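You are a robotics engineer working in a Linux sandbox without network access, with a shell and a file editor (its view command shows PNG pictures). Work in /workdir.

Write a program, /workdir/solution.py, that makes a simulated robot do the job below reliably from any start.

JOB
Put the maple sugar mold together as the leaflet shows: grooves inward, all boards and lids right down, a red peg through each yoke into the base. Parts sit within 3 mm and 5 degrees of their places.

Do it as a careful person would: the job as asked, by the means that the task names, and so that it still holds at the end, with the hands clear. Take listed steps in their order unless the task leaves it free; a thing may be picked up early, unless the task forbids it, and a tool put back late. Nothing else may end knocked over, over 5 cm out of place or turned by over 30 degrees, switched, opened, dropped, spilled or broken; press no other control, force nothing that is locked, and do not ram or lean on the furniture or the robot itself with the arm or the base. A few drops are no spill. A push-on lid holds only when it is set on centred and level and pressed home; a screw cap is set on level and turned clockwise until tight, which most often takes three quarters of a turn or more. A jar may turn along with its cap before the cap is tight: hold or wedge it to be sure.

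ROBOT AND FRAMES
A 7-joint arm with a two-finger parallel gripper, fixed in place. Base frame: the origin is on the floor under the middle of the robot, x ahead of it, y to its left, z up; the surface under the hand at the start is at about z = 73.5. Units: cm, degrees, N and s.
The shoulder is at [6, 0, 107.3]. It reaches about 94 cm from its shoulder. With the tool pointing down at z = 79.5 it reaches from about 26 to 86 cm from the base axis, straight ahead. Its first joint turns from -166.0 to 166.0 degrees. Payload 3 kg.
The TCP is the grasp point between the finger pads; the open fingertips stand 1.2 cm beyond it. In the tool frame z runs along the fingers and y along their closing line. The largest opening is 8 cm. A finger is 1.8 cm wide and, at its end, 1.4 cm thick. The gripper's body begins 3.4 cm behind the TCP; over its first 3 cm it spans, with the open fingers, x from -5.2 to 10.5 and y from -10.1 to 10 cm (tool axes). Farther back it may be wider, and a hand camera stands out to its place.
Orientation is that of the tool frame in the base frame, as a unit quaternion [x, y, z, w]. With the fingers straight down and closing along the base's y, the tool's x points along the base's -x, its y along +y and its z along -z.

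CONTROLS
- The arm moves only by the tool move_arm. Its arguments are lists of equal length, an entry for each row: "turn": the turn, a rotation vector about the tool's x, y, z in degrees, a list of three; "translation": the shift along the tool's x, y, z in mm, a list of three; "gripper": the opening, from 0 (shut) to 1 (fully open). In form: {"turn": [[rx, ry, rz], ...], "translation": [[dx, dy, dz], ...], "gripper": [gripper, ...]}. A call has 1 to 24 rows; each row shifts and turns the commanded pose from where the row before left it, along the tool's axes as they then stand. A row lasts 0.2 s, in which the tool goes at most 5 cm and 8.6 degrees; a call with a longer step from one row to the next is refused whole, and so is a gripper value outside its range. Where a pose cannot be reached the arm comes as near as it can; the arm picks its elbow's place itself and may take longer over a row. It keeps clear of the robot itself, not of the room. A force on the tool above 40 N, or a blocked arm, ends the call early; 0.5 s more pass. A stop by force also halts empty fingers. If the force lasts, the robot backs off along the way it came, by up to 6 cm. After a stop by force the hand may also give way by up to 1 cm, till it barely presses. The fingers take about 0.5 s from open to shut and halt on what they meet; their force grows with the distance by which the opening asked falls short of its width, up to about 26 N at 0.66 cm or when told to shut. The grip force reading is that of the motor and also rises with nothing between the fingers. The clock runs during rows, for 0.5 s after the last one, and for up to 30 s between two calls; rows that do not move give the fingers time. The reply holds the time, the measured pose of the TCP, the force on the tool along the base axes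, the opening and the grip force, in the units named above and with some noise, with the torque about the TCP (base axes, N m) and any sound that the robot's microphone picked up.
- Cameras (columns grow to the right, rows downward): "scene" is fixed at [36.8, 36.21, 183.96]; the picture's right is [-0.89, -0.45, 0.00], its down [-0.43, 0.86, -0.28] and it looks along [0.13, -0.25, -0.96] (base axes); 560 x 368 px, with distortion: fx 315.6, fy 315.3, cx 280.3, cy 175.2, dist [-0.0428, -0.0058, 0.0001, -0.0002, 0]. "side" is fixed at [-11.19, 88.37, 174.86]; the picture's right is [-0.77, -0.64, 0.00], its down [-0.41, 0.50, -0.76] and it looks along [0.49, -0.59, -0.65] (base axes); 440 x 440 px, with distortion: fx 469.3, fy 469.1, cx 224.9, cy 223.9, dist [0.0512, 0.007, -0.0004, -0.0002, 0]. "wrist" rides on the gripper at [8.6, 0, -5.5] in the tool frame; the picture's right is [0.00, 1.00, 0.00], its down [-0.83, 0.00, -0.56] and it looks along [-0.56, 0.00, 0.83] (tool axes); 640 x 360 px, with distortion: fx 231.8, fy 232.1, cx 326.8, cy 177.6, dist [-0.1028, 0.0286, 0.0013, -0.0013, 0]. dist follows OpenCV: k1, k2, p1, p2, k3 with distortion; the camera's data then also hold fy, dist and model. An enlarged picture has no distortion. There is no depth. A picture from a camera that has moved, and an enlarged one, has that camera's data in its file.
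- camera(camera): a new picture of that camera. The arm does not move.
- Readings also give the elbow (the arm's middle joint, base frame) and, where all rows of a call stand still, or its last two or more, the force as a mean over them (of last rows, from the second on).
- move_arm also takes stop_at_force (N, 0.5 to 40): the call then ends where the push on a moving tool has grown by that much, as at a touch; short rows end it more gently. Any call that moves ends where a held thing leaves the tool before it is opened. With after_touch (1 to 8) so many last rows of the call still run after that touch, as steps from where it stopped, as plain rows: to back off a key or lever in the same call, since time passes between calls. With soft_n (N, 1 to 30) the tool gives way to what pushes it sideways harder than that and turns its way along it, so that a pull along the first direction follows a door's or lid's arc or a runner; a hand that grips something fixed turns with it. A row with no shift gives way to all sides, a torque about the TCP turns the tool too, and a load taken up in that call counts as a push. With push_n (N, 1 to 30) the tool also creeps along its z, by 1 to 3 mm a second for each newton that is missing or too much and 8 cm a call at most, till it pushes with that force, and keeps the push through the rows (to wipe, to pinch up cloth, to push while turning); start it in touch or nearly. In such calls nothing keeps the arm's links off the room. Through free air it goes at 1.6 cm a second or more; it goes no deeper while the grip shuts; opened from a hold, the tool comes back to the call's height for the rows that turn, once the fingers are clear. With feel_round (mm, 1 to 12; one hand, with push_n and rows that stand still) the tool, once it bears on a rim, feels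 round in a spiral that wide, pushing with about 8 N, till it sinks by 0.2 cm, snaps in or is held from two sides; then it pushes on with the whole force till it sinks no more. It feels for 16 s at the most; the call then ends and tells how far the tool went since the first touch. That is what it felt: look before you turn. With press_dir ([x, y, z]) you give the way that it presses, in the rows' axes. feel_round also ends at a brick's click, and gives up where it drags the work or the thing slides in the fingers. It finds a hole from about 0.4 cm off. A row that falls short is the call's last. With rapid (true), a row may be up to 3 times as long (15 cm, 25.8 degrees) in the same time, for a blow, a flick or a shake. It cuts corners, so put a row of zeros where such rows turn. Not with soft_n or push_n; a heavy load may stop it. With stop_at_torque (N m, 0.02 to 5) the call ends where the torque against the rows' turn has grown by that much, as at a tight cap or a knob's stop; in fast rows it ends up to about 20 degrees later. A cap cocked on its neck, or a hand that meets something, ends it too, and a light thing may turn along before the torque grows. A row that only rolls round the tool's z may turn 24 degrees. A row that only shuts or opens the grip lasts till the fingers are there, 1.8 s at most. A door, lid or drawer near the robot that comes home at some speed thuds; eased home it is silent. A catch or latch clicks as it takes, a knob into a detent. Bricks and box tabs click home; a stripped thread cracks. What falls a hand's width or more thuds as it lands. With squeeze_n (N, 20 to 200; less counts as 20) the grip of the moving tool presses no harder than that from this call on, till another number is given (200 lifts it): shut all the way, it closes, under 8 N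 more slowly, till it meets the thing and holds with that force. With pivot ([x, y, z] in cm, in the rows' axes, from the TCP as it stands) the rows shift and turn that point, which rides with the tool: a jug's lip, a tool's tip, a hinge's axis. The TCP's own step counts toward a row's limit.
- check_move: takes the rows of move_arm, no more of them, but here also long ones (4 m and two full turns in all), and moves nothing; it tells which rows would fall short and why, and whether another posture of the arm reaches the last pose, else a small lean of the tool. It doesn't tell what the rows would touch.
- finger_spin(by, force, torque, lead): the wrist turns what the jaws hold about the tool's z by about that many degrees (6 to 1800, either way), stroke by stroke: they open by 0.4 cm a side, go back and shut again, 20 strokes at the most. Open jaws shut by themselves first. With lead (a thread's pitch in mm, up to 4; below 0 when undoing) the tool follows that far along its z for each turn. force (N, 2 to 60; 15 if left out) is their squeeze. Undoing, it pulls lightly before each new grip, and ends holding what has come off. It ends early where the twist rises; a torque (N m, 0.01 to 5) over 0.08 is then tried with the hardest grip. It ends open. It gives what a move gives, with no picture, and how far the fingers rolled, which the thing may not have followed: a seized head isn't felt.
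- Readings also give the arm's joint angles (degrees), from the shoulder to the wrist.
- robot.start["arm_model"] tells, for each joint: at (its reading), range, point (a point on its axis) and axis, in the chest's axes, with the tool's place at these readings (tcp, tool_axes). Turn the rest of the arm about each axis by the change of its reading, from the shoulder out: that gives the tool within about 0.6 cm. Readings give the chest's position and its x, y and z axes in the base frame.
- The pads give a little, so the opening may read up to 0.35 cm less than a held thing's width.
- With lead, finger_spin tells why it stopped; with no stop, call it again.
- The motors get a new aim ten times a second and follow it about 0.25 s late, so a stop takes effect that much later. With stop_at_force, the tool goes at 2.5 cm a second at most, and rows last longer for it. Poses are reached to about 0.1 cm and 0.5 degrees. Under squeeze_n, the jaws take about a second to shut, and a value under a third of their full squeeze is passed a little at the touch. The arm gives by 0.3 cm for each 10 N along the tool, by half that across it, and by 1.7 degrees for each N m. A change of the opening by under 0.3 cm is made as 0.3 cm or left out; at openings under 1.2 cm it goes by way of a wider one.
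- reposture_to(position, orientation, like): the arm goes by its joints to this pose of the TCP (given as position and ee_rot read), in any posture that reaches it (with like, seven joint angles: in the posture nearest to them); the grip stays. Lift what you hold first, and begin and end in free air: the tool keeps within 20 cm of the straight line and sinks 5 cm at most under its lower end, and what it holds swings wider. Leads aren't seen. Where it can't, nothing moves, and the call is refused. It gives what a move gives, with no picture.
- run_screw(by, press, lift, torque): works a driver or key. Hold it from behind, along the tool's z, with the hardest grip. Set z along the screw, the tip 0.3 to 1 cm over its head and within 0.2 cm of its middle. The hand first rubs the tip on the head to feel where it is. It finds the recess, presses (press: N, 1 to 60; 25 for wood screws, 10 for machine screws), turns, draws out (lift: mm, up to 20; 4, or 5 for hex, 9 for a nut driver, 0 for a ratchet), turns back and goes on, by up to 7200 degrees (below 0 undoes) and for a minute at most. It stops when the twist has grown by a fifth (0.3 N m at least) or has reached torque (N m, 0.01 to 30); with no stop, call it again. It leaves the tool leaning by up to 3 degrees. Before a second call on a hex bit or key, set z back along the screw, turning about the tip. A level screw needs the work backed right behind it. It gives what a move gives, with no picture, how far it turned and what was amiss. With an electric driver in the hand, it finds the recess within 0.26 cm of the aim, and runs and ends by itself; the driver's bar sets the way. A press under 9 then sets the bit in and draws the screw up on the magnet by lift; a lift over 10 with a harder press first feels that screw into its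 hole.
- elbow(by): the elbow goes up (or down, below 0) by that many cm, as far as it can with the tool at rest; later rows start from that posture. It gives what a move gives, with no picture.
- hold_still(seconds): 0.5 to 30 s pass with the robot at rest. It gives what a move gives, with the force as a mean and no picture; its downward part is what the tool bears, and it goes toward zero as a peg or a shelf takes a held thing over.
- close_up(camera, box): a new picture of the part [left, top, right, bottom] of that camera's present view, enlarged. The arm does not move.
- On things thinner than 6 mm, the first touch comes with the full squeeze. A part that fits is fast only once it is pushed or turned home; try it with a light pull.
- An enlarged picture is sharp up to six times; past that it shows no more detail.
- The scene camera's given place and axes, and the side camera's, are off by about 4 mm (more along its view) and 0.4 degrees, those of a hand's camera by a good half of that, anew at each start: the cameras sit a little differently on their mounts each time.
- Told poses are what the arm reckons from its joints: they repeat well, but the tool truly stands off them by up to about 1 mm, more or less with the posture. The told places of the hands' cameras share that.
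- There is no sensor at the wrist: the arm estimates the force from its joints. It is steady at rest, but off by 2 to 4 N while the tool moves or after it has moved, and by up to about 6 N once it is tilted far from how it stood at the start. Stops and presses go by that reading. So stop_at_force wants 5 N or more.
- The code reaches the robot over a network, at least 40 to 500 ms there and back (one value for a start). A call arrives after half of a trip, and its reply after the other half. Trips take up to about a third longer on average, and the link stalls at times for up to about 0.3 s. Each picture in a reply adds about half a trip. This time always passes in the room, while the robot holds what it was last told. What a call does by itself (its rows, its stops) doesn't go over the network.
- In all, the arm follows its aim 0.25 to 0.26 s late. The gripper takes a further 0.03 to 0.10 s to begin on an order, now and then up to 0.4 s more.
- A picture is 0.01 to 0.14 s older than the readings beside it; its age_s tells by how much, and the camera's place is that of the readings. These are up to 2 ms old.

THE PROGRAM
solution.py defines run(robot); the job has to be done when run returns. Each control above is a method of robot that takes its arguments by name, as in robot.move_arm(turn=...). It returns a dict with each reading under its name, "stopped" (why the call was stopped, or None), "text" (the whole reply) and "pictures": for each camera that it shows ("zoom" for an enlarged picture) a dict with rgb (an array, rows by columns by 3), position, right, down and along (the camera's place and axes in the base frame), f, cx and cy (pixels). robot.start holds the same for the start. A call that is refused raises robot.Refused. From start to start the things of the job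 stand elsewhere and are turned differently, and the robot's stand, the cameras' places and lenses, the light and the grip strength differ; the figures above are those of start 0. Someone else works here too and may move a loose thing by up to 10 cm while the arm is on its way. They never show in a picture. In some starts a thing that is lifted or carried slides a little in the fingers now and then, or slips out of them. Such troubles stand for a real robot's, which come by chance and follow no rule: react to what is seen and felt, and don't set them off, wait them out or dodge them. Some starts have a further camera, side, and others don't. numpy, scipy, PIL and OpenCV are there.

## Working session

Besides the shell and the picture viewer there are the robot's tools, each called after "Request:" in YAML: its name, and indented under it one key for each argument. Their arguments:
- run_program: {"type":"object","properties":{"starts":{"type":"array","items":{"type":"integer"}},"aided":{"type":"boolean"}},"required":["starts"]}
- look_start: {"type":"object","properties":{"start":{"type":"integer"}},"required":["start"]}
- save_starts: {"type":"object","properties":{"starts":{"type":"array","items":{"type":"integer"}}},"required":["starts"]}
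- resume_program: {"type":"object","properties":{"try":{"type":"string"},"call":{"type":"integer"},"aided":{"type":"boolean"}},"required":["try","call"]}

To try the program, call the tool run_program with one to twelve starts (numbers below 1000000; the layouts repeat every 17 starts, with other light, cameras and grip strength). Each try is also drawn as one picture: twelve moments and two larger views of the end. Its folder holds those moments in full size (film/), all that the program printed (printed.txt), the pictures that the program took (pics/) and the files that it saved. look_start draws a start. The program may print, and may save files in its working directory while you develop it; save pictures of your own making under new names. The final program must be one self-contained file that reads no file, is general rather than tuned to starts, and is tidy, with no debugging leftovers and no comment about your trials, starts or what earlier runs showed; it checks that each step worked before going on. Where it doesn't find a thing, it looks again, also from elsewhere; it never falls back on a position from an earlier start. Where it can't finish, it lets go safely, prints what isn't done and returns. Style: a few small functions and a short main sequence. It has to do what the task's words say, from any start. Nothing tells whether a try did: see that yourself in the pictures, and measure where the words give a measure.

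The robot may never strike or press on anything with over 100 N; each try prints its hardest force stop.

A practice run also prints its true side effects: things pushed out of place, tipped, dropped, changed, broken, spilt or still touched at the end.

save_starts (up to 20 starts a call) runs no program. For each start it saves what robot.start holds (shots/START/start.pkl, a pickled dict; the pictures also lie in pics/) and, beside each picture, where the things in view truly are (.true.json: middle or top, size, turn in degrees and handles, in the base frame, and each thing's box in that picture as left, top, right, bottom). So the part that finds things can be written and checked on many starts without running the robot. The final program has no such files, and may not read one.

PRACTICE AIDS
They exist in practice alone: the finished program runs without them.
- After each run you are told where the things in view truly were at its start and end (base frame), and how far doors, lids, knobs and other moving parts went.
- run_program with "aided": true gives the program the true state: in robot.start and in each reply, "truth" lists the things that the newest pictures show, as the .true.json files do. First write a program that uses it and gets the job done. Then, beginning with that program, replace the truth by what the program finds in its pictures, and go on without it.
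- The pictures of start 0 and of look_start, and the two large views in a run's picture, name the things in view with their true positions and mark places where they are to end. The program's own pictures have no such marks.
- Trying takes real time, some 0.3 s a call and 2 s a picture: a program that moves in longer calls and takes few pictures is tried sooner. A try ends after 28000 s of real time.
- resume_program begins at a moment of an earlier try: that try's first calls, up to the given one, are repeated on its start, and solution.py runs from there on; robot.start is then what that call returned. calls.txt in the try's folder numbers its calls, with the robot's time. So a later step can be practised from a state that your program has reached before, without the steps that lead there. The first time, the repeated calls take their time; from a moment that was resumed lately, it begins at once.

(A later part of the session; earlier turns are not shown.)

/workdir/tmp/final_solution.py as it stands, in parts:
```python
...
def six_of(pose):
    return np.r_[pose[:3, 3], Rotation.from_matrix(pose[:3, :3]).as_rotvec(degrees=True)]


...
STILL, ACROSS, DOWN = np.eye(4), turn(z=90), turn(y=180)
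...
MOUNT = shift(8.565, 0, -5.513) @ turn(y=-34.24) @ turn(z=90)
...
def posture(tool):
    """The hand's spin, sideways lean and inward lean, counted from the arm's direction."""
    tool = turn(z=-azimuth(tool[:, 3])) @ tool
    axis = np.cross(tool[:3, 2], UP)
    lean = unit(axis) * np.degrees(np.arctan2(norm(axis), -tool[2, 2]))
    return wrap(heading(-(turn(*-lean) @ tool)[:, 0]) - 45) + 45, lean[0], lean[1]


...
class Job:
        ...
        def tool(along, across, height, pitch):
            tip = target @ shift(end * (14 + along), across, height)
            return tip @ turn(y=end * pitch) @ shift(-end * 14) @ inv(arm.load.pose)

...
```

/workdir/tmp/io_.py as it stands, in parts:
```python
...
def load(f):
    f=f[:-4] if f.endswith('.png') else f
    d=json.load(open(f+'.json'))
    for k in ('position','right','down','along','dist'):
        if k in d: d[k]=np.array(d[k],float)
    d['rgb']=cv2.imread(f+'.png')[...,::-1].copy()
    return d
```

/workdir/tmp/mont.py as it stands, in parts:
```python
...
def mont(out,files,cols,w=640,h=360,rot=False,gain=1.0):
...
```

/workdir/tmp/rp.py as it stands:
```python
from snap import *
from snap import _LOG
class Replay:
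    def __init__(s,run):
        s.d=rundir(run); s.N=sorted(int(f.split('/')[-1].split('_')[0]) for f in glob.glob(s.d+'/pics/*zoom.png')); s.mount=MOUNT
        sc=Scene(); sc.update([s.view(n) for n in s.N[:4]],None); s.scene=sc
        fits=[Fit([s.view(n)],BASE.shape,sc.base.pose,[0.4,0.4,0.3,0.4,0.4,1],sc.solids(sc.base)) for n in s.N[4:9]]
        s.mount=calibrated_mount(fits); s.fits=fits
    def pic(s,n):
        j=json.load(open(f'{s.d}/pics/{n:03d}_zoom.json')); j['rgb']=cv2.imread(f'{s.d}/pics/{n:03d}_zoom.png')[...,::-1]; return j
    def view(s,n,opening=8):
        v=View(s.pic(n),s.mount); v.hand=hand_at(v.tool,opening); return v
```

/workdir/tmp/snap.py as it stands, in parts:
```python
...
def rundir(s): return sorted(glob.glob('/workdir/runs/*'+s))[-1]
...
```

Request:
run_program:
  starts: [326,327,328,329,330,331]

```text
start 326: the program ran to its end; ended at 1107 s after 544 calls; force stops 0; side effects: none; picture: runs/052_start326/film.png
truly, at the start (base frame, cm): sugar mold base middle [53.9, -26.1, 74.7], turned 126.0 degrees; grooved side board middle [84.5, -16.2, 76.9], turned -137.0 degrees; grooved side board middle [80.7, -12.3, 76.9], turned 43.0 degrees; cross board middle [69.3, 5.3, 76.5], turned -142.0 degrees; cross board middle [65.9, 2.7, 76.5], turned -142.0 degrees; cross board middle [62.6, 0.1, 76.5], turned -142.0 degrees; cross board middle [59.3, -2.5, 76.5], turned -142.0 degrees; cross board middle [56.0, -5.1, 76.5], turned -142.0 degrees; dark yoke middle [29.3, -27.8, 75.1], turned 128.0 degrees; red peg middle [20.4, -44.9, 78.4], turned -116.0 degrees; dark yoke middle [25.0, -37.0, 75.1], turned -146.0 degrees; red peg middle [24.9, -47.0, 78.4], turned -116.0 degrees; press lid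 middle [38.8, -37.1, 75.3], turned -161.0 degrees; press lid middle [38.4, -51.6, 75.3], turned -130.0 degrees; press lid middle [47.9, -49.8, 75.3], turned -153.0 degrees; press lid middle [50.1, -60.7, 75.3], turned 0.0 degrees
truly, at the end (base frame, cm): sugar mold base middle [53.9, -26.2, 74.7], turned 126.0 degrees; grooved side board middle [51.4, -28.1, 77.9], turned 126.0 degrees; grooved side board middle [56.5, -24.3, 77.9], turned -54.0 degrees; cross board middle [51.0, -21.9, 78.3], turned 127.0 degrees; cross board middle [54.1, -26.2, 78.3], turned 127.0 degrees; cross board middle [57.1, -30.4, 78.3], turned 127.0 degrees; cross board middle [60.2, -34.6, 78.3], turned 127.0 degrees; cross board middle [47.9, -17.8, 78.3], turned 126.0 degrees; dark yoke middle [46.6, -16.2, 79.7], turned 127.0 degrees; red peg middle [46.6, -16.2, 79.1], turned -83.0 degrees; dark yoke middle [61.3, -36.2, 79.7], turned -54.0 degrees; red peg middle [61.3, -36.2, 79.1], turned -84.0 degrees; press lid middle [49.4, -20.0, 81.7], turned -53.0 degrees; press lid middle [52.5, -24.2, 81.7], turned -54.0 degrees; press lid middle [55.6, -28.4, 81.7], turned -53.0 degrees; press lid middle [58.6, -32.5, 81.7], turned -54.0 degrees
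The mold is put together.

start 327: the program ran to its end; ended at 1970 s after 874 calls; force stops 0; side effects: none; picture: runs/052_start327/film.png
truly, at the start (base frame, cm): sugar mold base middle [56.1, 22.1, 74.7], turned 32.0 degrees; grooved side board middle [70.5, 56.6, 76.9], turned -78.0 degrees; grooved side board middle [65.2, 55.5, 76.9], turned 102.0 degrees; cross board middle [54.8, 59.1, 76.5], turned -97.0 degrees; cross board middle [54.3, 54.9, 76.5], turned -97.0 degrees; cross board middle [53.8, 50.7, 76.5], turned -97.0 degrees; cross board middle [53.3, 46.5, 76.5], turned -97.0 degrees; cross board middle [52.8, 42.4, 76.5], turned -97.0 degrees; dark yoke middle [46.3, 3.3, 75.1], turned -107.0 degrees; red peg middle [46.5, -20.6, 78.4], turned -99.0 degrees; dark yoke middle [48.0, -6.6, 75.1], turned -158.0 degrees; red peg middle [51.4, -21.5, 78.4], turned -99.0 degrees; press lid middle [62.4, -2.4, 75.3], turned -102.0 degrees; press lid middle [58.8, -11.5, 75.3], turned -109.0 degrees; press lid middle [71.3, -2.0, 75.3], turned -84.0 degrees; press lid middle [77.1, -11.3, 75.3], turned -117.0 degrees
truly, at the end (base frame, cm): sugar mold base middle [56.0, 22.1, 74.7], turned 32.0 degrees; grooved side board middle [57.7, 19.4, 77.9], turned -148.0 degrees; grooved side board middle [54.3, 24.8, 77.9], turned 32.0 degrees; cross board middle [64.8, 27.6, 78.3], turned -147.0 degrees; cross board middle [60.4, 24.9, 78.3], turned -147.0 degrees; cross board middle [55.9, 22.1, 78.3], turned -147.0 degrees; cross board middle [51.5, 19.3, 78.3], turned -147.0 degrees; cross board middle [47.2, 16.7, 78.3], turned -147.0 degrees; dark yoke middle [45.6, 15.5, 79.7], turned -148.0 degrees; red peg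 middle [46.5, -20.6, 78.4], turned -99.0 degrees; dark yoke middle [66.8, 28.8, 80.2], turned -148.0 degrees; red peg middle [51.4, -21.5, 78.4], turned -99.0 degrees; press lid middle [62.4, -2.4, 75.3], turned -102.0 degrees; press lid middle [58.8, -11.5, 75.3], turned -109.0 degrees; press lid middle [71.3, -2.0, 75.3], turned -84.0 degrees; press lid middle [77.1, -11.3, 75.3], turned -117.0 degrees
Looking again, because the yoke does not sit right.
Looking again, because no yoke can be got at.
Looking again, because no yoke can be got at.
Looking again, because no yoke can be got at.
Looking again, because no yoke can be got at.
Looking again, because no yoke can be got at.
Looking again, because no yoke can be got at.
Looking again, because no yoke can be got at.
Looking again, because no yoke can be got at.
Looking again, because no yoke can be got at.
Looking again, because no yoke can be got at.
Looking again, because no yoke can be got at.
Looking again, because no yoke can be got at.
Looking again, because no yoke can be got at.
Looking again, because no yoke can be got at.
Looking again, because no yoke can be got at.
Looking again, because no yoke can be got at.
Looking again, because no yoke can be got at.
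Looking again, because no yoke can be got at.
Looking again, because no yoke can be got at.
Looking again, because no yoke can be got at.
Looking again, because no yoke can be got at.
Looking again, because no yoke can be got at.
Looking again, because no yoke can be got at.
Looking again, because no yoke can be got at.
Looking again, because no yoke can be got at.
Looking again, because no yoke can be got at.
Looking again, because no yoke can be got at.
Not done: a yoke is not in, a peg is not in, a peg is not in, a lid is not in, a lid is not in, a lid is not in, a lid is not in.

start 328: the program ran to its end; ended at 905 s after 533 calls; force stops 0; side effects: none; picture: runs/052_start328/film.png
truly, at the start (base frame, cm): sugar mold base middle [55.8, -33.0, 74.7], turned -124.0 degrees; grooved side board middle [86.8, -16.5, 76.9], turned -134.0 degrees; grooved side board middle [83.0, -12.7, 76.9], turned 46.0 degrees; cross board middle [66.7, 5.1, 76.5], turned -123.0 degrees; cross board middle [64.4, 1.6, 76.5], turned -123.0 degrees; cross board middle [62.2, -1.9, 76.5], turned -123.0 degrees; cross board middle [59.9, -5.4, 76.5], turned -123.0 degrees; cross board middle [57.6, -9.0, 76.5], turned -123.0 degrees; dark yoke middle [35.2, -32.3, 75.1], turned 159.0 degrees; red peg middle [25.1, -63.7, 78.4], turned -96.0 degrees; dark yoke middle [23.6, -43.2, 75.1], turned -122.0 degrees; red peg middle [30.1, -64.2, 78.4], turned -96.0 degrees; press lid middle [39.7, -47.8, 75.3], turned -128.0 degrees; press lid middle [34.8, -56.3, 75.3], turned -142.0 degrees; press lid middle [46.2, -54.6, 75.3], turned -135.0 degrees; press lid middle [50.8, -69.1, 75.3], turned -143.0 degrees
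truly, at the end (base frame, cm): sugar mold base middle [55.8, -33.1, 74.7], turned -124.0 degrees; grooved side board middle [58.4, -34.9, 77.9], turned -124.0 degrees; grooved side board middle [53.2, -31.4, 77.9], turned 57.0 degrees; cross board middle [61.5, -24.5, 78.3], turned -125.0 degrees; cross board middle [58.7, -28.8, 78.3], turned -125.0 degrees; cross board middle [55.8, -33.2, 78.3], turned -125.0 degrees; cross board middle [52.9, -37.5, 78.3], turned -125.0 degrees; cross board middle [50.1, -41.8, 78.3], turned -125.0 degrees; dark yoke middle [62.6, -22.9, 79.7], turned 56.0 degrees; red peg middle [48.9, -43.5, 79.1], turned -93.0 degrees; dark yoke middle [48.9, -43.5, 79.7], turned -124.0 degrees; red peg middle [62.6, -22.8, 79.1], turned -63.0 degrees; press lid middle [60.2, -26.7, 81.7], turned -124.0 degrees; press lid middle [51.5, -39.7, 81.7], turned -124.0 degrees; press lid middle [57.3, -31.0, 81.7], turned -124.0 degrees; press lid middle [54.4, -35.4, 81.7], turned -124.0 degrees
Looking again, because the lid does not sit right.
The mold is put together.

start 329: the program ran to its end; ended at 1046 s after 541 calls; force stops 0; side effects: none; picture: runs/052_start329/film.png
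truly, at the start (base frame, cm): sugar mold base middle [62.1, 11.0, 74.7], turned 16.0 degrees; grooved side board middle [74.9, 43.9, 76.9], turned -95.0 degrees; grooved side board middle [69.5, 44.4, 76.9], turned 85.0 degrees; cross board middle [51.0, 42.1, 76.5], turned -94.0 degrees; cross board middle [50.7, 38.0, 76.5], turned -94.0 degrees; cross board middle [50.4, 33.8, 76.5], turned -94.0 degrees; cross board middle [50.2, 29.6, 76.5], turned -94.0 degrees; cross board middle [49.9, 25.4, 76.5], turned -94.0 degrees; dark yoke middle [49.2, -11.2, 75.1], turned 102.0 degrees; red peg middle [62.5, -33.2, 78.4], turned -72.0 degrees; dark yoke middle [53.2, -19.7, 75.1], turned -95.0 degrees; red peg middle [67.2, -31.6, 78.4], turned -72.0 degrees; press lid middle [63.1, -10.7, 75.3], turned -69.0 degrees; press lid middle [67.1, -22.6, 75.3], turned -97.0 degrees; press lid middle [81.9, -10.7, 75.3], turned -68.0 degrees; press lid middle [79.7, -20.9, 75.3], turned -114.0 degrees
truly, at the end (base frame, cm): sugar mold base middle [61.9, 10.9, 74.7], turned 16.0 degrees; grooved side board middle [62.7, 7.8, 77.9], turned -164.0 degrees; grooved side board middle [61.0, 13.9, 77.9], turned 16.0 degrees; cross board middle [56.9, 9.5, 78.3], turned -165.0 degrees; cross board middle [51.8, 8.1, 78.3], turned 15.0 degrees; cross board middle [61.9, 10.9, 78.3], turned 15.0 degrees; cross board middle [66.9, 12.3, 78.3], turned 15.0 degrees; cross board middle [71.9, 13.7, 78.3], turned 15.0 degrees; dark yoke middle [49.9, 7.5, 79.7], turned -164.0 degrees; red peg middle [73.8, 14.2, 79.1], turned -45.0 degrees; dark yoke middle [73.8, 14.1, 79.7], turned 16.0 degrees; red peg middle [49.9, 7.5, 79.1], turned -74.0 degrees; press lid middle [69.4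, 13.0, 81.7], turned 15.0 degrees; press lid middle [59.5, 10.1, 81.7], turned 15.0 degrees; press lid middle [64.4, 11.6, 81.7], turned 15.0 degrees; press lid middle [54.3, 8.7, 81.7], turned -165.0 degrees
Looking again, because the grip on the lid failed.
The mold is put together.

start 330: the program ran to its end; ended at 1010 s after 535 calls; force stops 0; side effects: none; picture: runs/052_start330/film.png
truly, at the start (base frame, cm): sugar mold base middle [73.2, 12.5, 74.7], turned -91.0 degrees; grooved side board middle [81.0, 47.9, 76.9], turned -84.0 degrees; grooved side board middle [75.6, 47.3, 76.9], turned 96.0 degrees; cross board middle [60.7, 52.5, 76.5], turned -85.0 degrees; cross board middle [61.1, 48.3, 76.5], turned -85.0 degrees; cross board middle [61.4, 44.1, 76.5], turned -85.0 degrees; cross board middle [61.8, 39.9, 76.5], turned -85.0 degrees; cross board middle [62.1, 35.8, 76.5], turned -85.0 degrees; dark yoke middle [56.6, 0.4, 75.1], turned -83.0 degrees; red peg middle [63.0, -31.4, 78.4], turned -67.0 degrees; dark yoke middle [57.8, -19.4, 75.1], turned -80.0 degrees; red peg middle [67.6, -29.4, 78.4], turned -67.0 degrees; press lid middle [65.7, -9.4, 75.3], turned -123.0 degrees; press lid middle [72.1, -21.4, 75.3], turned -91.0 degrees; press lid middle [76.4, -10.8, 75.3], turned 70.0 degrees; press lid middle [90.3, -18.7, 75.3], turned -74.0 degrees
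truly, at the end (base frame, cm): sugar mold base middle [73.2, 12.5, 74.7], turned -91.0 degrees; grooved side board middle [76.4, 12.4, 77.9], turned -91.0 degrees; grooved side board middle [70.0, 12.5, 77.9], turned 89.0 degrees; cross board middle [73.3, 22.8, 78.3], turned -91.0 degrees; cross board middle [73.3, 17.6, 78.3], turned -91.0 degrees; cross board middle [73.2, 12.4, 78.3], turned -91.0 degrees; cross board middle [73.1, 7.2, 78.3], turned -91.0 degrees; cross board middle [73.0, 2.0, 78.3], turned -91.0 degrees; dark yoke middle [73.4, 24.8, 79.7], turned -91.0 degrees; red peg middle [73.0, 0.0, 79.1], turned -31.0 degrees; dark yoke middle [73.0, 0.0, 79.7], turned -91.0 degrees; red peg middle [73.4, 24.8, 79.1], turned -31.0 degrees; press lid middle [73.5, 20.2, 81.7], turned -91.0 degrees; press lid middle [73.1, 4.6, 81.7], turned -91.0 degrees; press lid middle [73.4, 15.0, 81.7], turned 89.0 degrees; press lid middle [73.0, 9.8, 81.7], turned -89.0 degrees
Looking again, because the cross board fell out of the fingers.
The mold is put together.

start 331: the program ran to its end; ended at 5873 s after 2106 calls; force stops 0; side effects: none; picture: runs/052_start331/film.png
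truly, at the start (base frame, cm): sugar mold base middle [35.5, 49.8, 74.7], turned 90.0 degrees; grooved side board middle [22.8, 81.5, 76.9], turned -37.0 degrees; grooved side board middle [19.5, 77.2, 76.9], turned 143.0 degrees; cross board middle [7.1, 71.8, 76.5], turned -70.0 degrees; cross board middle [8.6, 67.9, 76.5], turned -70.0 degrees; cross board middle [10.0, 63.9, 76.5], turned -70.0 degrees; cross board middle [11.4, 60.0, 76.5], turned -70.0 degrees; cross board middle [12.9, 56.0, 76.5], turned -70.0 degrees; dark yoke middle [43.3, 26.8, 75.1], turned 112.0 degrees; red peg middle [68.0, 27.5, 78.4], turned -77.0 degrees; dark yoke middle [47.8, 20.3, 75.1], turned -63.0 degrees; red peg middle [72.9, 28.6, 78.4], turned -77.0 degrees; press lid middle [53.5, 37.0, 75.3], turned -33.0 degrees; press lid middle [61.5, 34.3, 75.3], turned -54.0 degrees; press lid middle [66.8, 48.3, 75.3], turned -59.0 degrees; press lid middle [73.9, 39.7, 75.3], turned -40.0 degrees
truly, at the end (base frame, cm): sugar mold base middle [35.5, 49.9, 74.7], turned 90.0 degrees; grooved side board middle [38.6, 49.9, 77.9], turned -90.0 degrees; grooved side board middle [32.4, 50.0, 77.9], turned 90.0 degrees; cross board middle [35.5, 60.4, 78.3], turned -91.0 degrees; cross board middle [35.4, 55.1, 78.3], turned -91.0 degrees; cross board middle [35.5, 50.0, 78.3], turned -90.0 degrees; cross board middle [35.5, 44.8, 78.3], turned -90.0 degrees; cross board middle [35.5, 39.5, 78.3], turned -90.0 degrees; dark yoke middle [35.5, 37.6, 79.7], turned -91.0 degrees; red peg middle [35.5, 62.3, 79.1], turned -37.0 degrees; dark yoke middle [35.6, 62.3, 79.7], turned 90.0 degrees; red peg middle [35.6, 37.6, 79.1], turned -68.0 degrees; press lid middle [35.5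, 57.8, 81.7], turned -90.0 degrees; press lid middle [35.6, 47.4, 81.7], turned -90.0 degrees; press lid middle [35.6, 42.2, 81.7], turned -90.0 degrees; press lid middle [35.5, 52.6, 81.7], turned -90.0 degrees
Looking again, because the cross board fell out of the fingers.
Looking again, because the cross board fell out of the fingers.
Looking again, because the yoke fell out of the fingers.
Looking again, because the lid fell out of the fingers.
The mold is put together.
```

View /workdir/runs/051_start320/film.png

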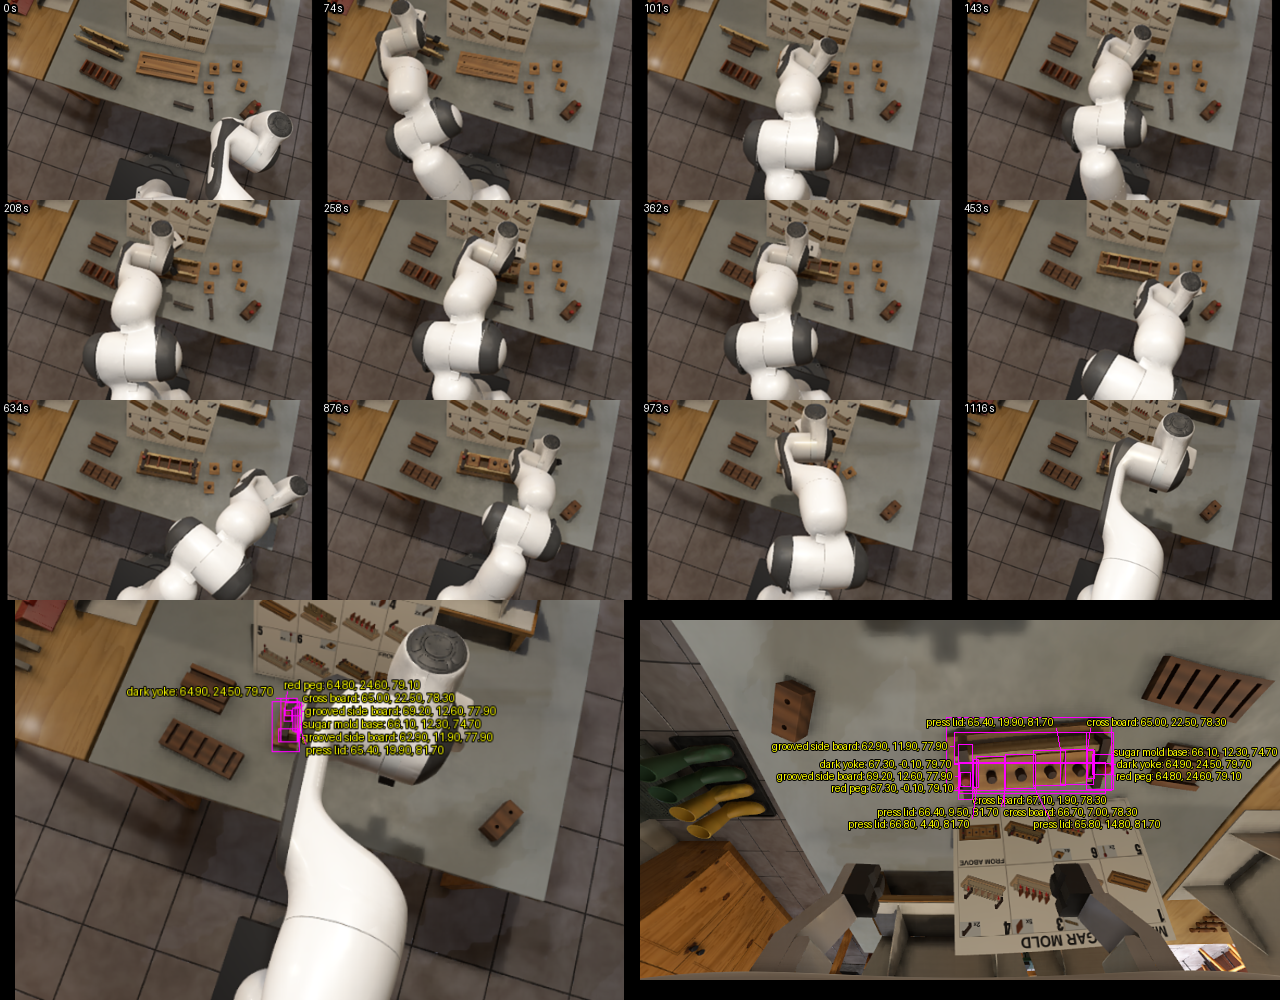

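```bash
cd /workdir/tmp; cmp final_solution.py ../solution.py && echo same; ls ../runs/052_start327/pics | grep png | awk -F_ '$1>=290 && $1<=420' | tr '\n' ' '; sed -n 290,375p ../runs/052_start327/calls.txt | tr '\n' ';'
```

```text
same
297_zoom.png 299_zoom.png 309_zoom.png 315_zoom.png 318_zoom.png 321_zoom.png 325_zoom.png 329_zoom.png 333_zoom.png 337_zoom.png 340_zoom.png 343_zoom.png 346_zoom.png 355_zoom.png 357_zoom.png 365_zoom.png 371_zoom.png 374_zoom.png 377_zoom.png 380_zoom.png 385_zoom.png 389_zoom.png 393_zoom.png 396_zoom.png 399_zoom.png 403_zoom.png 407_zoom.png 411_zoom.png 416_zoom.png 419_zoom.png 290 563.4 s hold_still;291 563.6 s close_up;292 575.2 s move_arm;293 576.5 s hold_still;294 576.7 s close_up;295 581.0 s move_arm;296 582.3 s hold_still;297 582.6 s close_up;298 587.1 s move_arm;299 588.4 s hold_still;300 588.6 s close_up;301 599.9 s move_arm;302 601.2 s hold_still;303 601.4 s close_up;304 604.0 s move_arm;305 606.0 s move_arm;306 606.9 s move_arm;307 608.5 s move_arm;308 610.1 s move_arm;309 614.9 s move_arm;310 616.1 s hold_still;311 616.4 s close_up;312 618.6 s hold_still;313 618.9 s close_up;314 621.5 s move_arm;315 622.5 s move_arm;316 624.5 s move_arm;317 627.0 s move_arm;318 628.6 s move_arm;319 630.8 s move_arm;320 632.1 s hold_still;321 632.4 s close_up;322 640.0 s move_arm;323 645.6 s move_arm;324 647.6 s move_arm;325 648.9 s hold_still;326 649.1 s close_up;327 652.5 s move_arm;328 653.7 s hold_still;329 654.0 s close_up;330 657.3 s move_arm;331 658.6 s hold_still;332 658.8 s close_up;333 662.1 s move_arm;334 663.4 s hold_still;335 663.7 s close_up;336 671.9 s move_arm;337 673.5 s move_arm;338 674.7 s hold_still;339 675.0 s close_up;340 680.7 s move_arm;341 683.7 s move_arm;342 685.0 s hold_still;343 685.2 s close_up;344 696.9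 s move_arm;345 698.4 s move_arm;346 699.7 s hold_still;347 699.9 s close_up;348 703.7 s move_arm;349 704.9 s hold_still;350 705.2 s close_up;351 708.9 s move_arm;352 710.2 s hold_still;353 710.5 s close_up;354 714.2 s move_arm;355 715.4 s hold_still;356 715.7 s close_up;357 723.6 s move_arm;358 725.1 s move_arm;359 726.4 s hold_still;360 726.7 s close_up;361 732.5 s move_arm;362 735.5 s move_arm;363 736.7 s hold_still;364 737.0 s close_up;365 748.5 s move_arm;366 750.5 s move_arm;367 751.8 s hold_still;368 752.0 s close_up;369 755.8 s move_arm;370 757.0 s hold_still;371 757.3 s close_up;372 761.0 s move_arm;373 762.3 s hold_still;374 762.5 s close_up;375 766.1 s move_arm;
```

View /workdir/runs/052_start327/film.png

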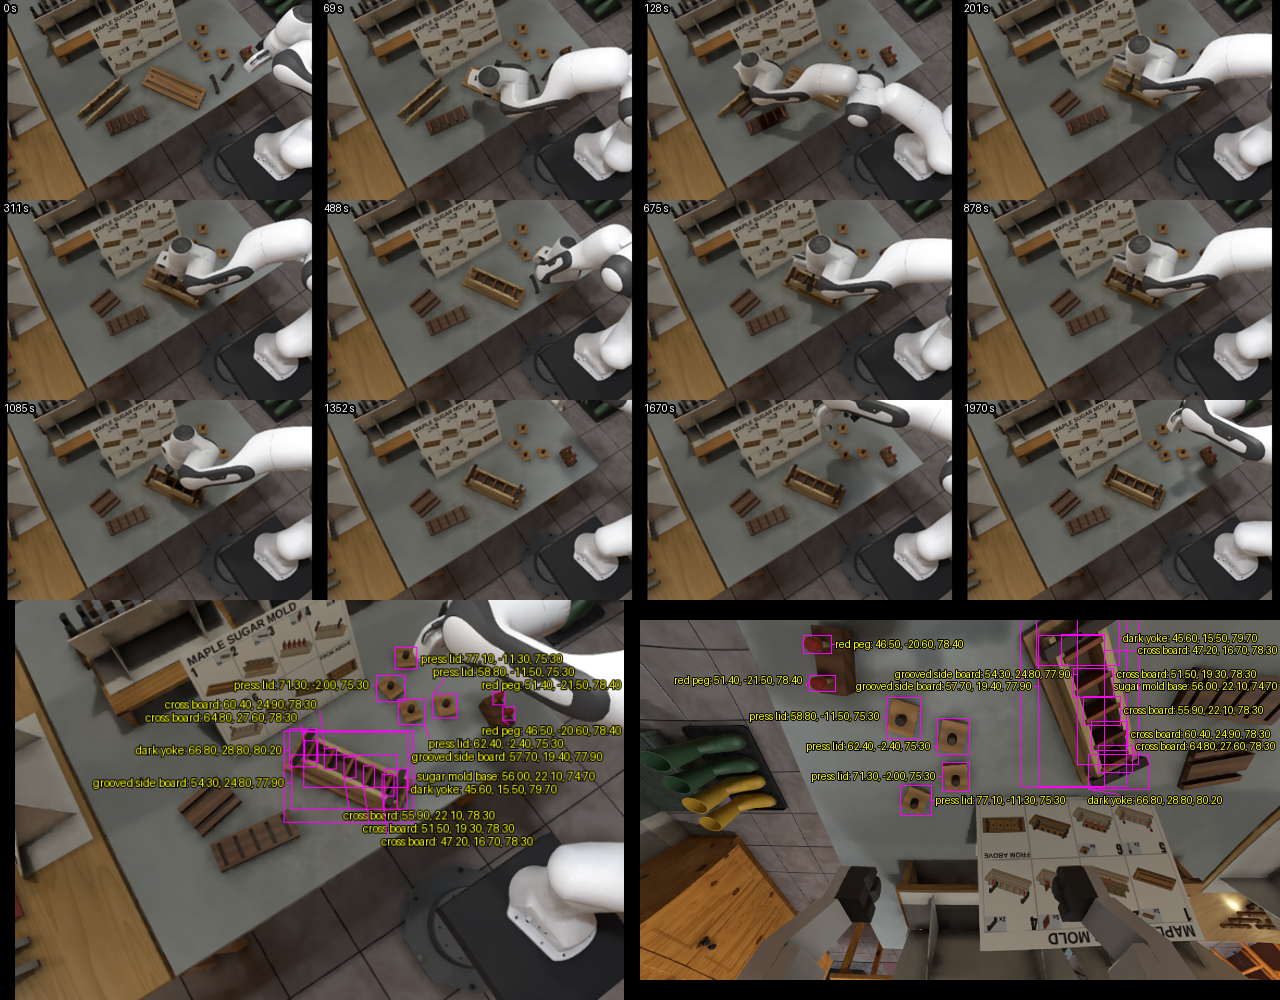

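```bash
cd /workdir/tmp; cat > t71.py <<'E'
from rp import *
R=Replay('052_start327'); print(six_of(inv(MOUNT)@R.mount).round(3).tolist(),[round(f.support,2) for f in R.fits])
pickle.dump(R.mount,open('m327.pkl','wb'))
ims=[]
for n in (355,357,365,385,389,393):
    v=R.view(n); print(n,six_of(v.tool@DOWN),np.array(posture(v.tool))); ims.append(np.clip(v.rgb[...,::-1]*1.6,0,255).astype(np.uint8))
mont('a.png',ims,2)
E
python3 t71.py
```

```text
[0.024, -0.062, 0.094, 0.077, 0.052, -0.013] [np.float64(0.76), np.float64(0.87), np.float64(0.85), np.float64(0.89), np.float64(0.91)]
355 [ 47.42  12.41  88.26   8.61  -4.16 121.74] [105.29   7.45   2.49]
357 [ 47.43  12.42  88.26   8.61  -4.16 121.74] [105.28   7.45   2.49]
365 [ 47.8   11.87  87.94   8.01  -4.08 122.26] [106.61   7.     2.33]
385 [ 56.05  21.94  93.94  -2.65  -5.74 -51.5 ] [-75.22  -5.88  -1.66]
389 [ 56.02  21.9   93.96   6.72  -3.56 128.55] [105.05   5.96   1.35]
393 [ 67.27 -10.04 111.94   1.22  17.95  -9.24] [-0.   -0.24 17.97]
```

View /workdir/tmp/a.png

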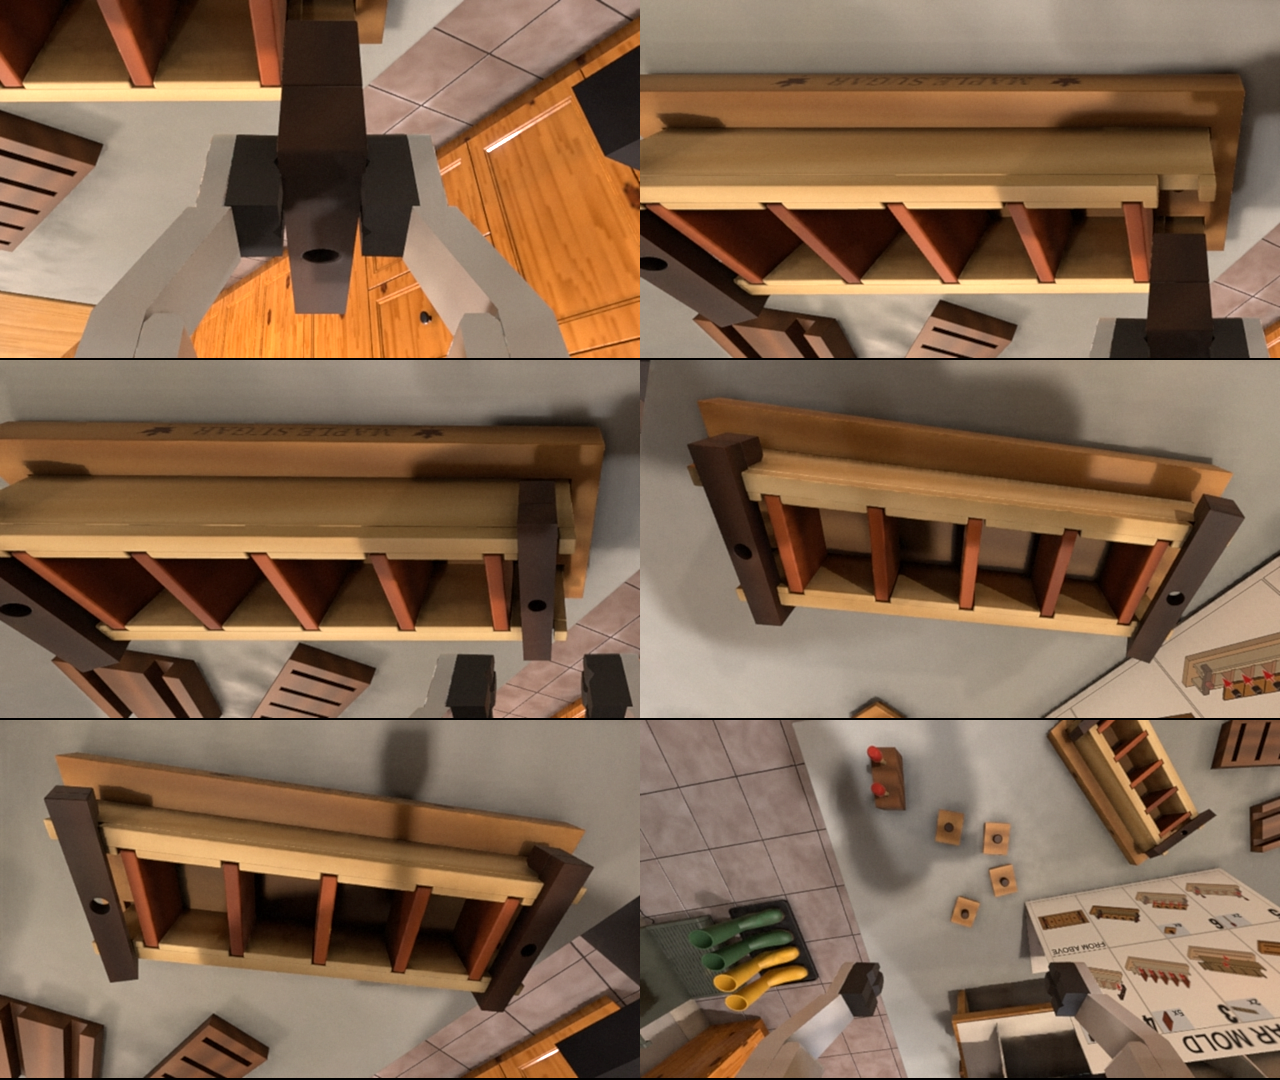

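```bash
cd /workdir/tmp; ls ../runs/052_start327/pics | grep png | awk -F_ '$1>=260 && $1<=300' | tr '\n' ' '; sed -n 245,280p ../runs/052_start327/calls.txt | tr '\n' ';'; cat > t72.py <<'E'
from rp import *
R=Replay.__new__(Replay); R.d=rundir('052_start327'); R.mount=pickle.load(open('m327.pkl','rb'))
ims=[]
i=R.N.index(297)
for n in (R.N[i-1],297,299,309,333,337):
    v=R.view(n); print(n,six_of(v.tool@DOWN),np.array(posture(v.tool))); ims.append(np.clip(v.rgb[...,::-1]*1.6,0,255).astype(np.uint8))
mont('a.png',ims,2)
E
python3 t72.py
```

```text
264_zoom.png 267_zoom.png 271_zoom.png 274_zoom.png 278_zoom.png 283_zoom.png 289_zoom.png 297_zoom.png 299_zoom.png 245 469.6 s move_arm;246 474.1 s reposture_to;247 479.7 s move_arm;248 481.7 s move_arm;249 482.9 s hold_still;250 483.2 s close_up;251 485.8 s move_arm;252 487.7 s move_arm;253 489.3 s move_arm;254 491.1 s move_arm;255 496.5 s move_arm;256 497.8 s hold_still;257 498.0 s close_up;258 499.4 s hold_still;259 499.7 s close_up;260 502.4 s move_arm;261 503.4 s move_arm;262 504.4 s move_arm;263 506.3 s move_arm;264 508.9 s move_arm;265 510.5 s move_arm;266 512.7 s move_arm;267 514.0 s hold_still;268 514.2 s close_up;269 516.2 s move_arm;270 518.2 s move_arm;271 523.8 s move_arm;272 525.6 s move_arm;273 526.8 s hold_still;274 527.1 s close_up;275 530.8 s move_arm;276 532.1 s hold_still;277 532.3 s close_up;278 536.0 s move_arm;279 537.3 s hold_still;280 537.6 s close_up;Traceback (most recent call last):
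  File "/workdir/tmp/t72.py", line 4, in <module>
    i=R.N.index(297)
      ^^^
AttributeError: 'Replay' object has no attribute 'N'
```

View /workdir/tmp/a.png

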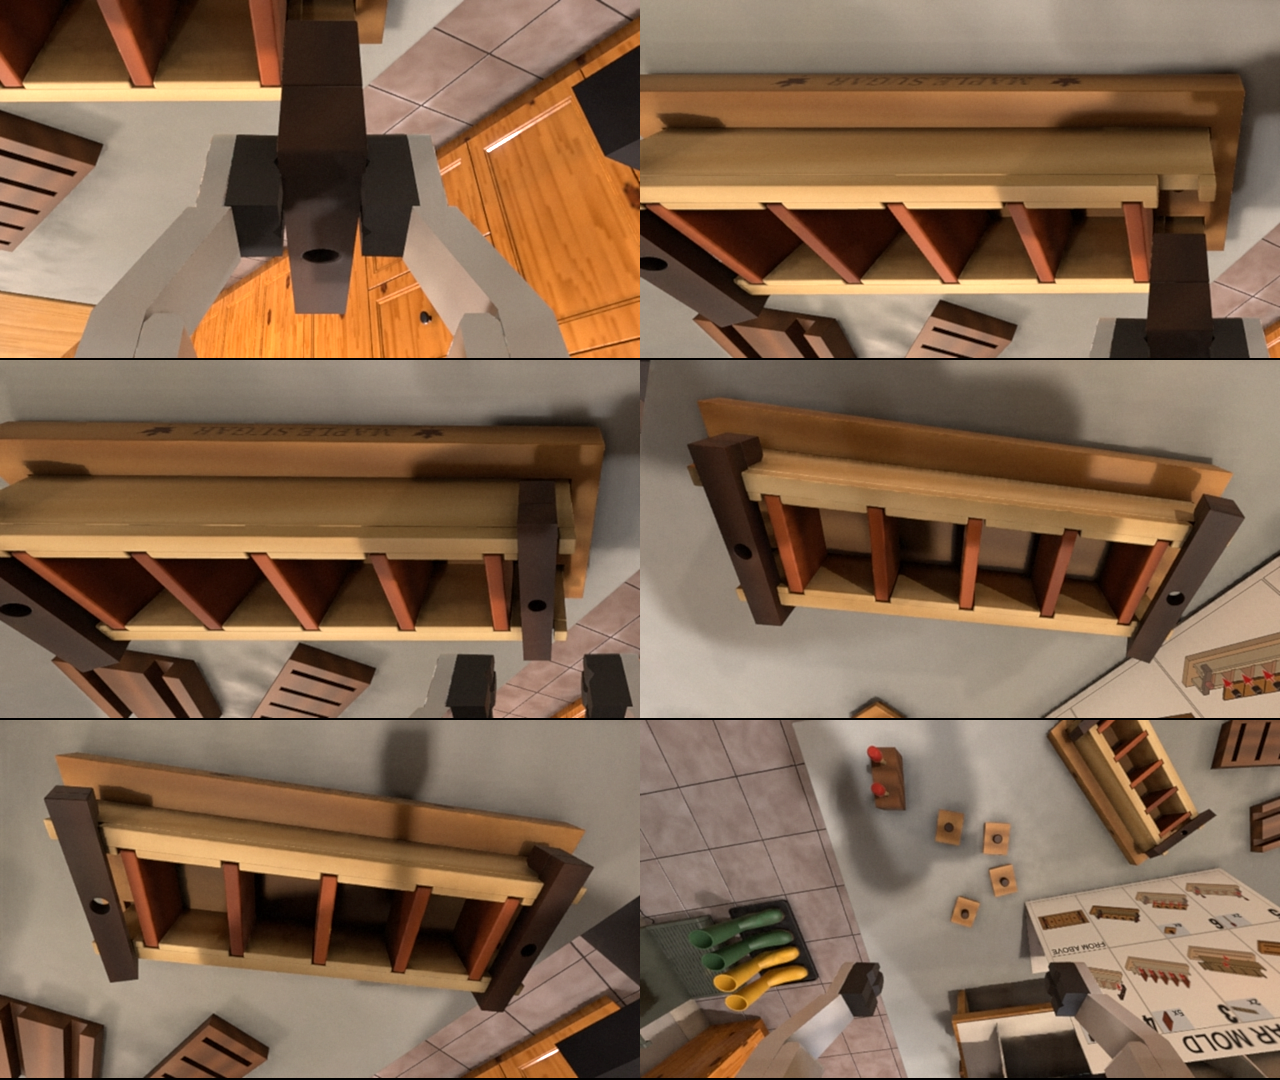

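```bash
cd /workdir/tmp; sed -i '/^i=R.N/d; s/R.N\[i-1\]/289/' t72.py; python3 t72.py
```

```text
289 [ 47.95  -6.83  83.82  -0.02  -0.42 111.75] [120.99   0.31  -0.17]
297 [ 66.53  28.56  88.02   0.01  -0.19 122.2 ] [96.94  0.1  -0.12]
299 [ 66.53  28.56  88.02   0.01  -0.19 122.2 ] [96.94  0.1  -0.12]
309 [ 66.65  28.49  88.13  -0.16   0.01 122.07] [96.91 -0.11 -0.07]
333 [ 56.03  21.86  93.76   6.09  -2.97 128.19] [104.7    5.27   1.37]
337 [68.24 29.31 96.76  0.24  0.02 25.53] [ 0.31  0.23 -0.03]
```

View /workdir/tmp/a.png

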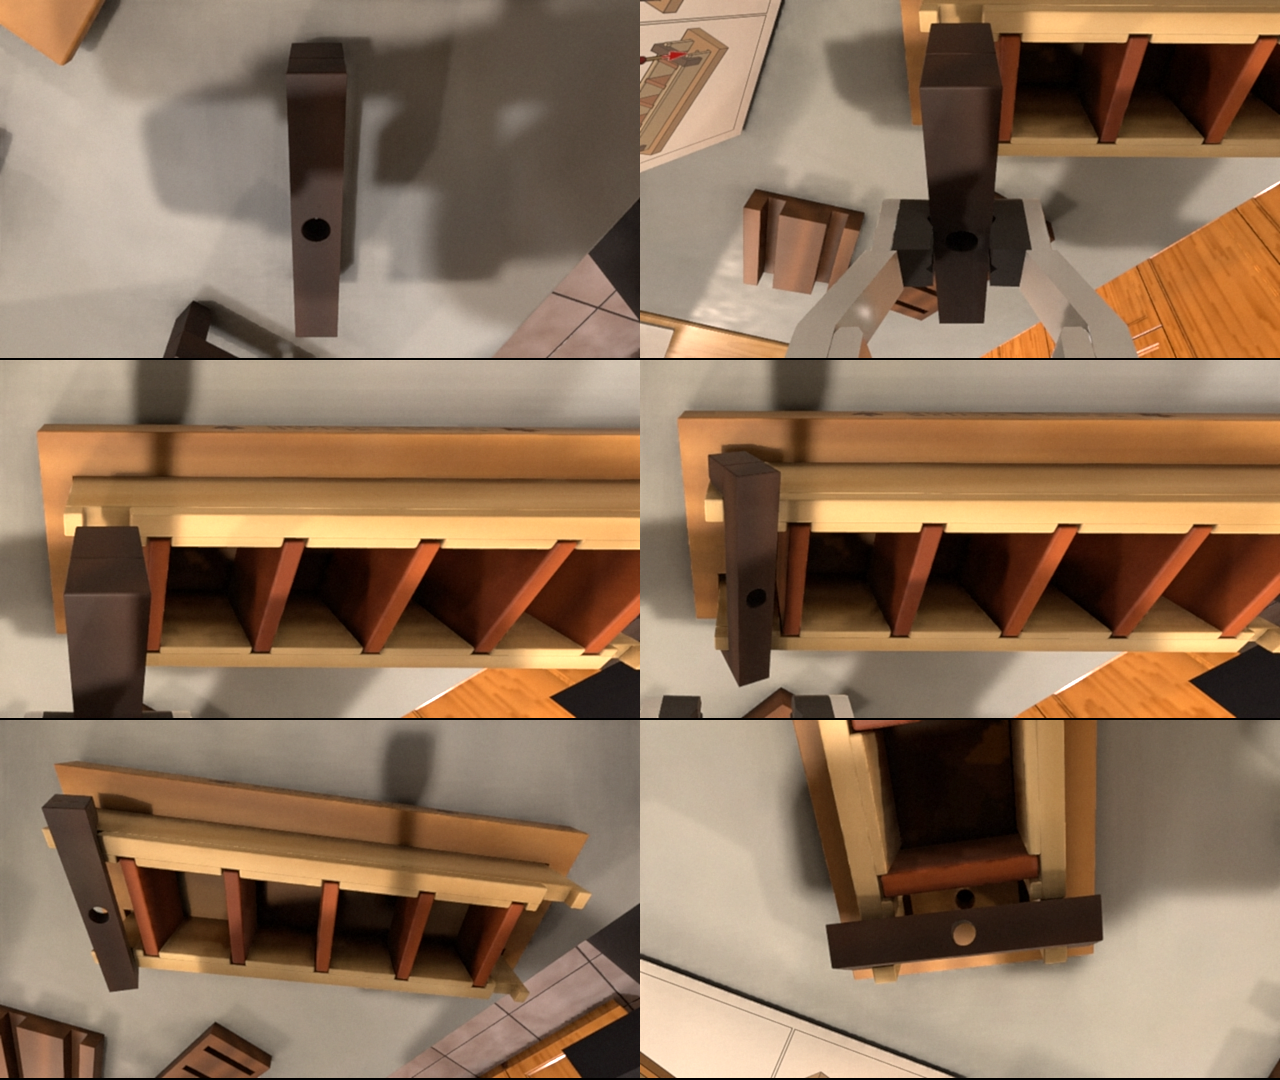

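```bash
cd /workdir/runs; for f in 0[2-5]*/log.txt; do awk -v f=${f%%/*} '/^=== pick/{k=$3} /^enter/{s="free"; e=$0} /^STOP/{s="STOP"} /^gap/{ if (k=="yoke") print $2, s, f, $0}' $f; done | sort -n > /workdir/tmp/yg.txt; wc -l /workdir/tmp/yg.txt; awk '{print $2, sprintf("%.2f", int($1*20)/20)}' /workdir/tmp/yg.txt | sort | uniq -c; grep STOP /workdir/tmp/yg.txt | cut -c1-170 | tail -30; sed -n 260,268p 052_start327/calls.txt
```

```text
112 /workdir/tmp/yg.txt
      1 STOP 0.60
      2 STOP 0.65
      1 STOP 0.70
      1 STOP 0.75
      1 STOP 0.90
     12 free 0.40
     32 free 0.45
     28 free 0.50
      6 free 0.55
      8 free 0.60
      9 free 0.65
      7 free 0.70
      4 free 0.75
0.62 STOP 029_start118 gap 0.62 [[38.7, 0.1, 6.3], [-39.3, 0.3, 6.2]] [0.6, 1.0, 3.5] [0.15, 0.16, 0.15]
0.68 STOP 033_start215 gap 0.68 [[39.5, -0.4, 7.1], [-38.5, -0.6, 6.6]] [-1.2, -1.4, 5.9] [-0.01, 0.01, 0.0]
0.69 STOP 034_start202 gap 0.69 [[39.2, 0.4, 6.8], [-38.8, 0.1, 6.9]] [-0.1, 1.6, -1.3] [-0.23, -0.11, 0.19]
0.71 STOP 031_start201 gap 0.71 [[38.6, 0.1, 7.0], [-39.4, -0.1, 7.1]] [-1.0, 0.5, 1.4] [-0.1, -0.3, 0.1]
0.77 STOP 033_start213 gap 0.77 [[39.9, -0.3, 7.8], [-38.1, -0.4, 7.5]] [0.2, 0.3, 0.7] [-0.14, 0.14, 0.0]
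0.92 STOP 030_start131 gap 0.92 [[39.2, -0.6, 9.5], [-38.8, -0.5, 9.0]] [-0.2, 1.3, -1.0] [-0.09, 0.07, 0.12]
260 502.4 s move_arm
261 503.4 s move_arm
262 504.4 s move_arm
263 506.3 s move_arm
264 508.9 s move_arm
265 510.5 s move_arm
266 512.7 s move_arm
267 514.0 s hold_still
268 514.2 s close_up
```

```bash
cd /workdir; printf 'def run(robot):\n    print(robot.start["text"])\n' > solution.py
```

```text
(no output)
```

Request:
resume_program:
  try: "052_start327"
  call: 264

```text
start 327: the program ran to its end; ended at 509 s after 0 calls; force stops 0; side effects: mould yoke2 is still touched; picture: runs/053_start327/film.png
truly, at the start (base frame, cm): sugar mold base middle [56.1, 22.1, 74.7], turned 32.0 degrees; grooved side board middle [70.5, 56.6, 76.9], turned -78.0 degrees; grooved side board middle [65.2, 55.5, 76.9], turned 102.0 degrees; cross board middle [54.8, 59.1, 76.5], turned -97.0 degrees; cross board middle [54.3, 54.9, 76.5], turned -97.0 degrees; cross board middle [53.8, 50.7, 76.5], turned -97.0 degrees; cross board middle [53.3, 46.5, 76.5], turned -97.0 degrees; cross board middle [52.8, 42.4, 76.5], turned -97.0 degrees; dark yoke middle [46.3, 3.3, 75.1], turned -107.0 degrees; red peg middle [46.5, -20.6, 78.4], turned -99.0 degrees; dark yoke middle [48.0, -6.6, 75.1], turned -158.0 degrees; red peg middle [51.4, -21.5, 78.4], turned -99.0 degrees; press lid middle [62.4, -2.4, 75.3], turned -102.0 degrees; press lid middle [58.8, -11.5, 75.3], turned -109.0 degrees; press lid middle [71.3, -2.0, 75.3], turned -84.0 degrees; press lid middle [77.1, -11.3, 75.3], turned -117.0 degrees
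truly, at the end (base frame, cm): sugar mold base middle [56.0, 22.1, 74.7], turned 32.0 degrees; grooved side board middle [57.7, 19.4, 77.9], turned -148.0 degrees; grooved side board middle [54.3, 24.8, 77.9], turned 32.0 degrees; cross board middle [64.8, 27.6, 78.3], turned -147.0 degrees; cross board middle [60.4, 24.9, 78.3], turned -147.0 degrees; cross board middle [55.9, 22.1, 78.3], turned -147.0 degrees; cross board middle [51.5, 19.3, 78.3], turned -147.0 degrees; cross board middle [47.2, 16.7, 78.3], turned -147.0 degrees; dark yoke middle [46.3, 3.3, 75.1], turned -107.0 degrees; red peg middle [46.5, -20.6, 78.4], turned -99.0 degrees; dark yoke middle [66.7, 28.6, 80.5], turned -148.0 degrees; red peg middle [51.4, -21.5, 78.4], turned -99.0 degrees; press lid middle [62.4, -2.4, 75.3], turned -102.0 degrees; press lid middle [58.8, -11.5, 75.3], turned -109.0 degrees; press lid middle [71.3, -2.0, 75.3], turned -84.0 degrees; press lid middle [77.1, -11.3, 75.3], turned -117.0 degrees
clock: 508.9
position: [66.68, 28.54, 82.25]
ee_rot: [0.875, -0.484, 0.001, 0.0]
wrist_force: [-0.9, 0.6, 2.1]
wrist_torque: [-0.01, -0.08, -0.04]
grip_width: 1.52
finger_force: 23.7
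joint angles: [33.2, 40.4, -8.9, 98.4, 8.5, 41.8, -102.0]
elbow: [29.0, 13.51, 126.09]
joints allow a turn about the tool's z of: [250.0, -140.0]
chest position: [-0.0, 0.01, 107.3]
chest axes: [[1.0, 0.0, 0.0001], [0.0, 1.0, 0.0], [-0.0001, 0.0, 1.0]]
```

```bash
cd /workdir; cp tmp/final_solution.py solution.py
```

```text
(no output)
```

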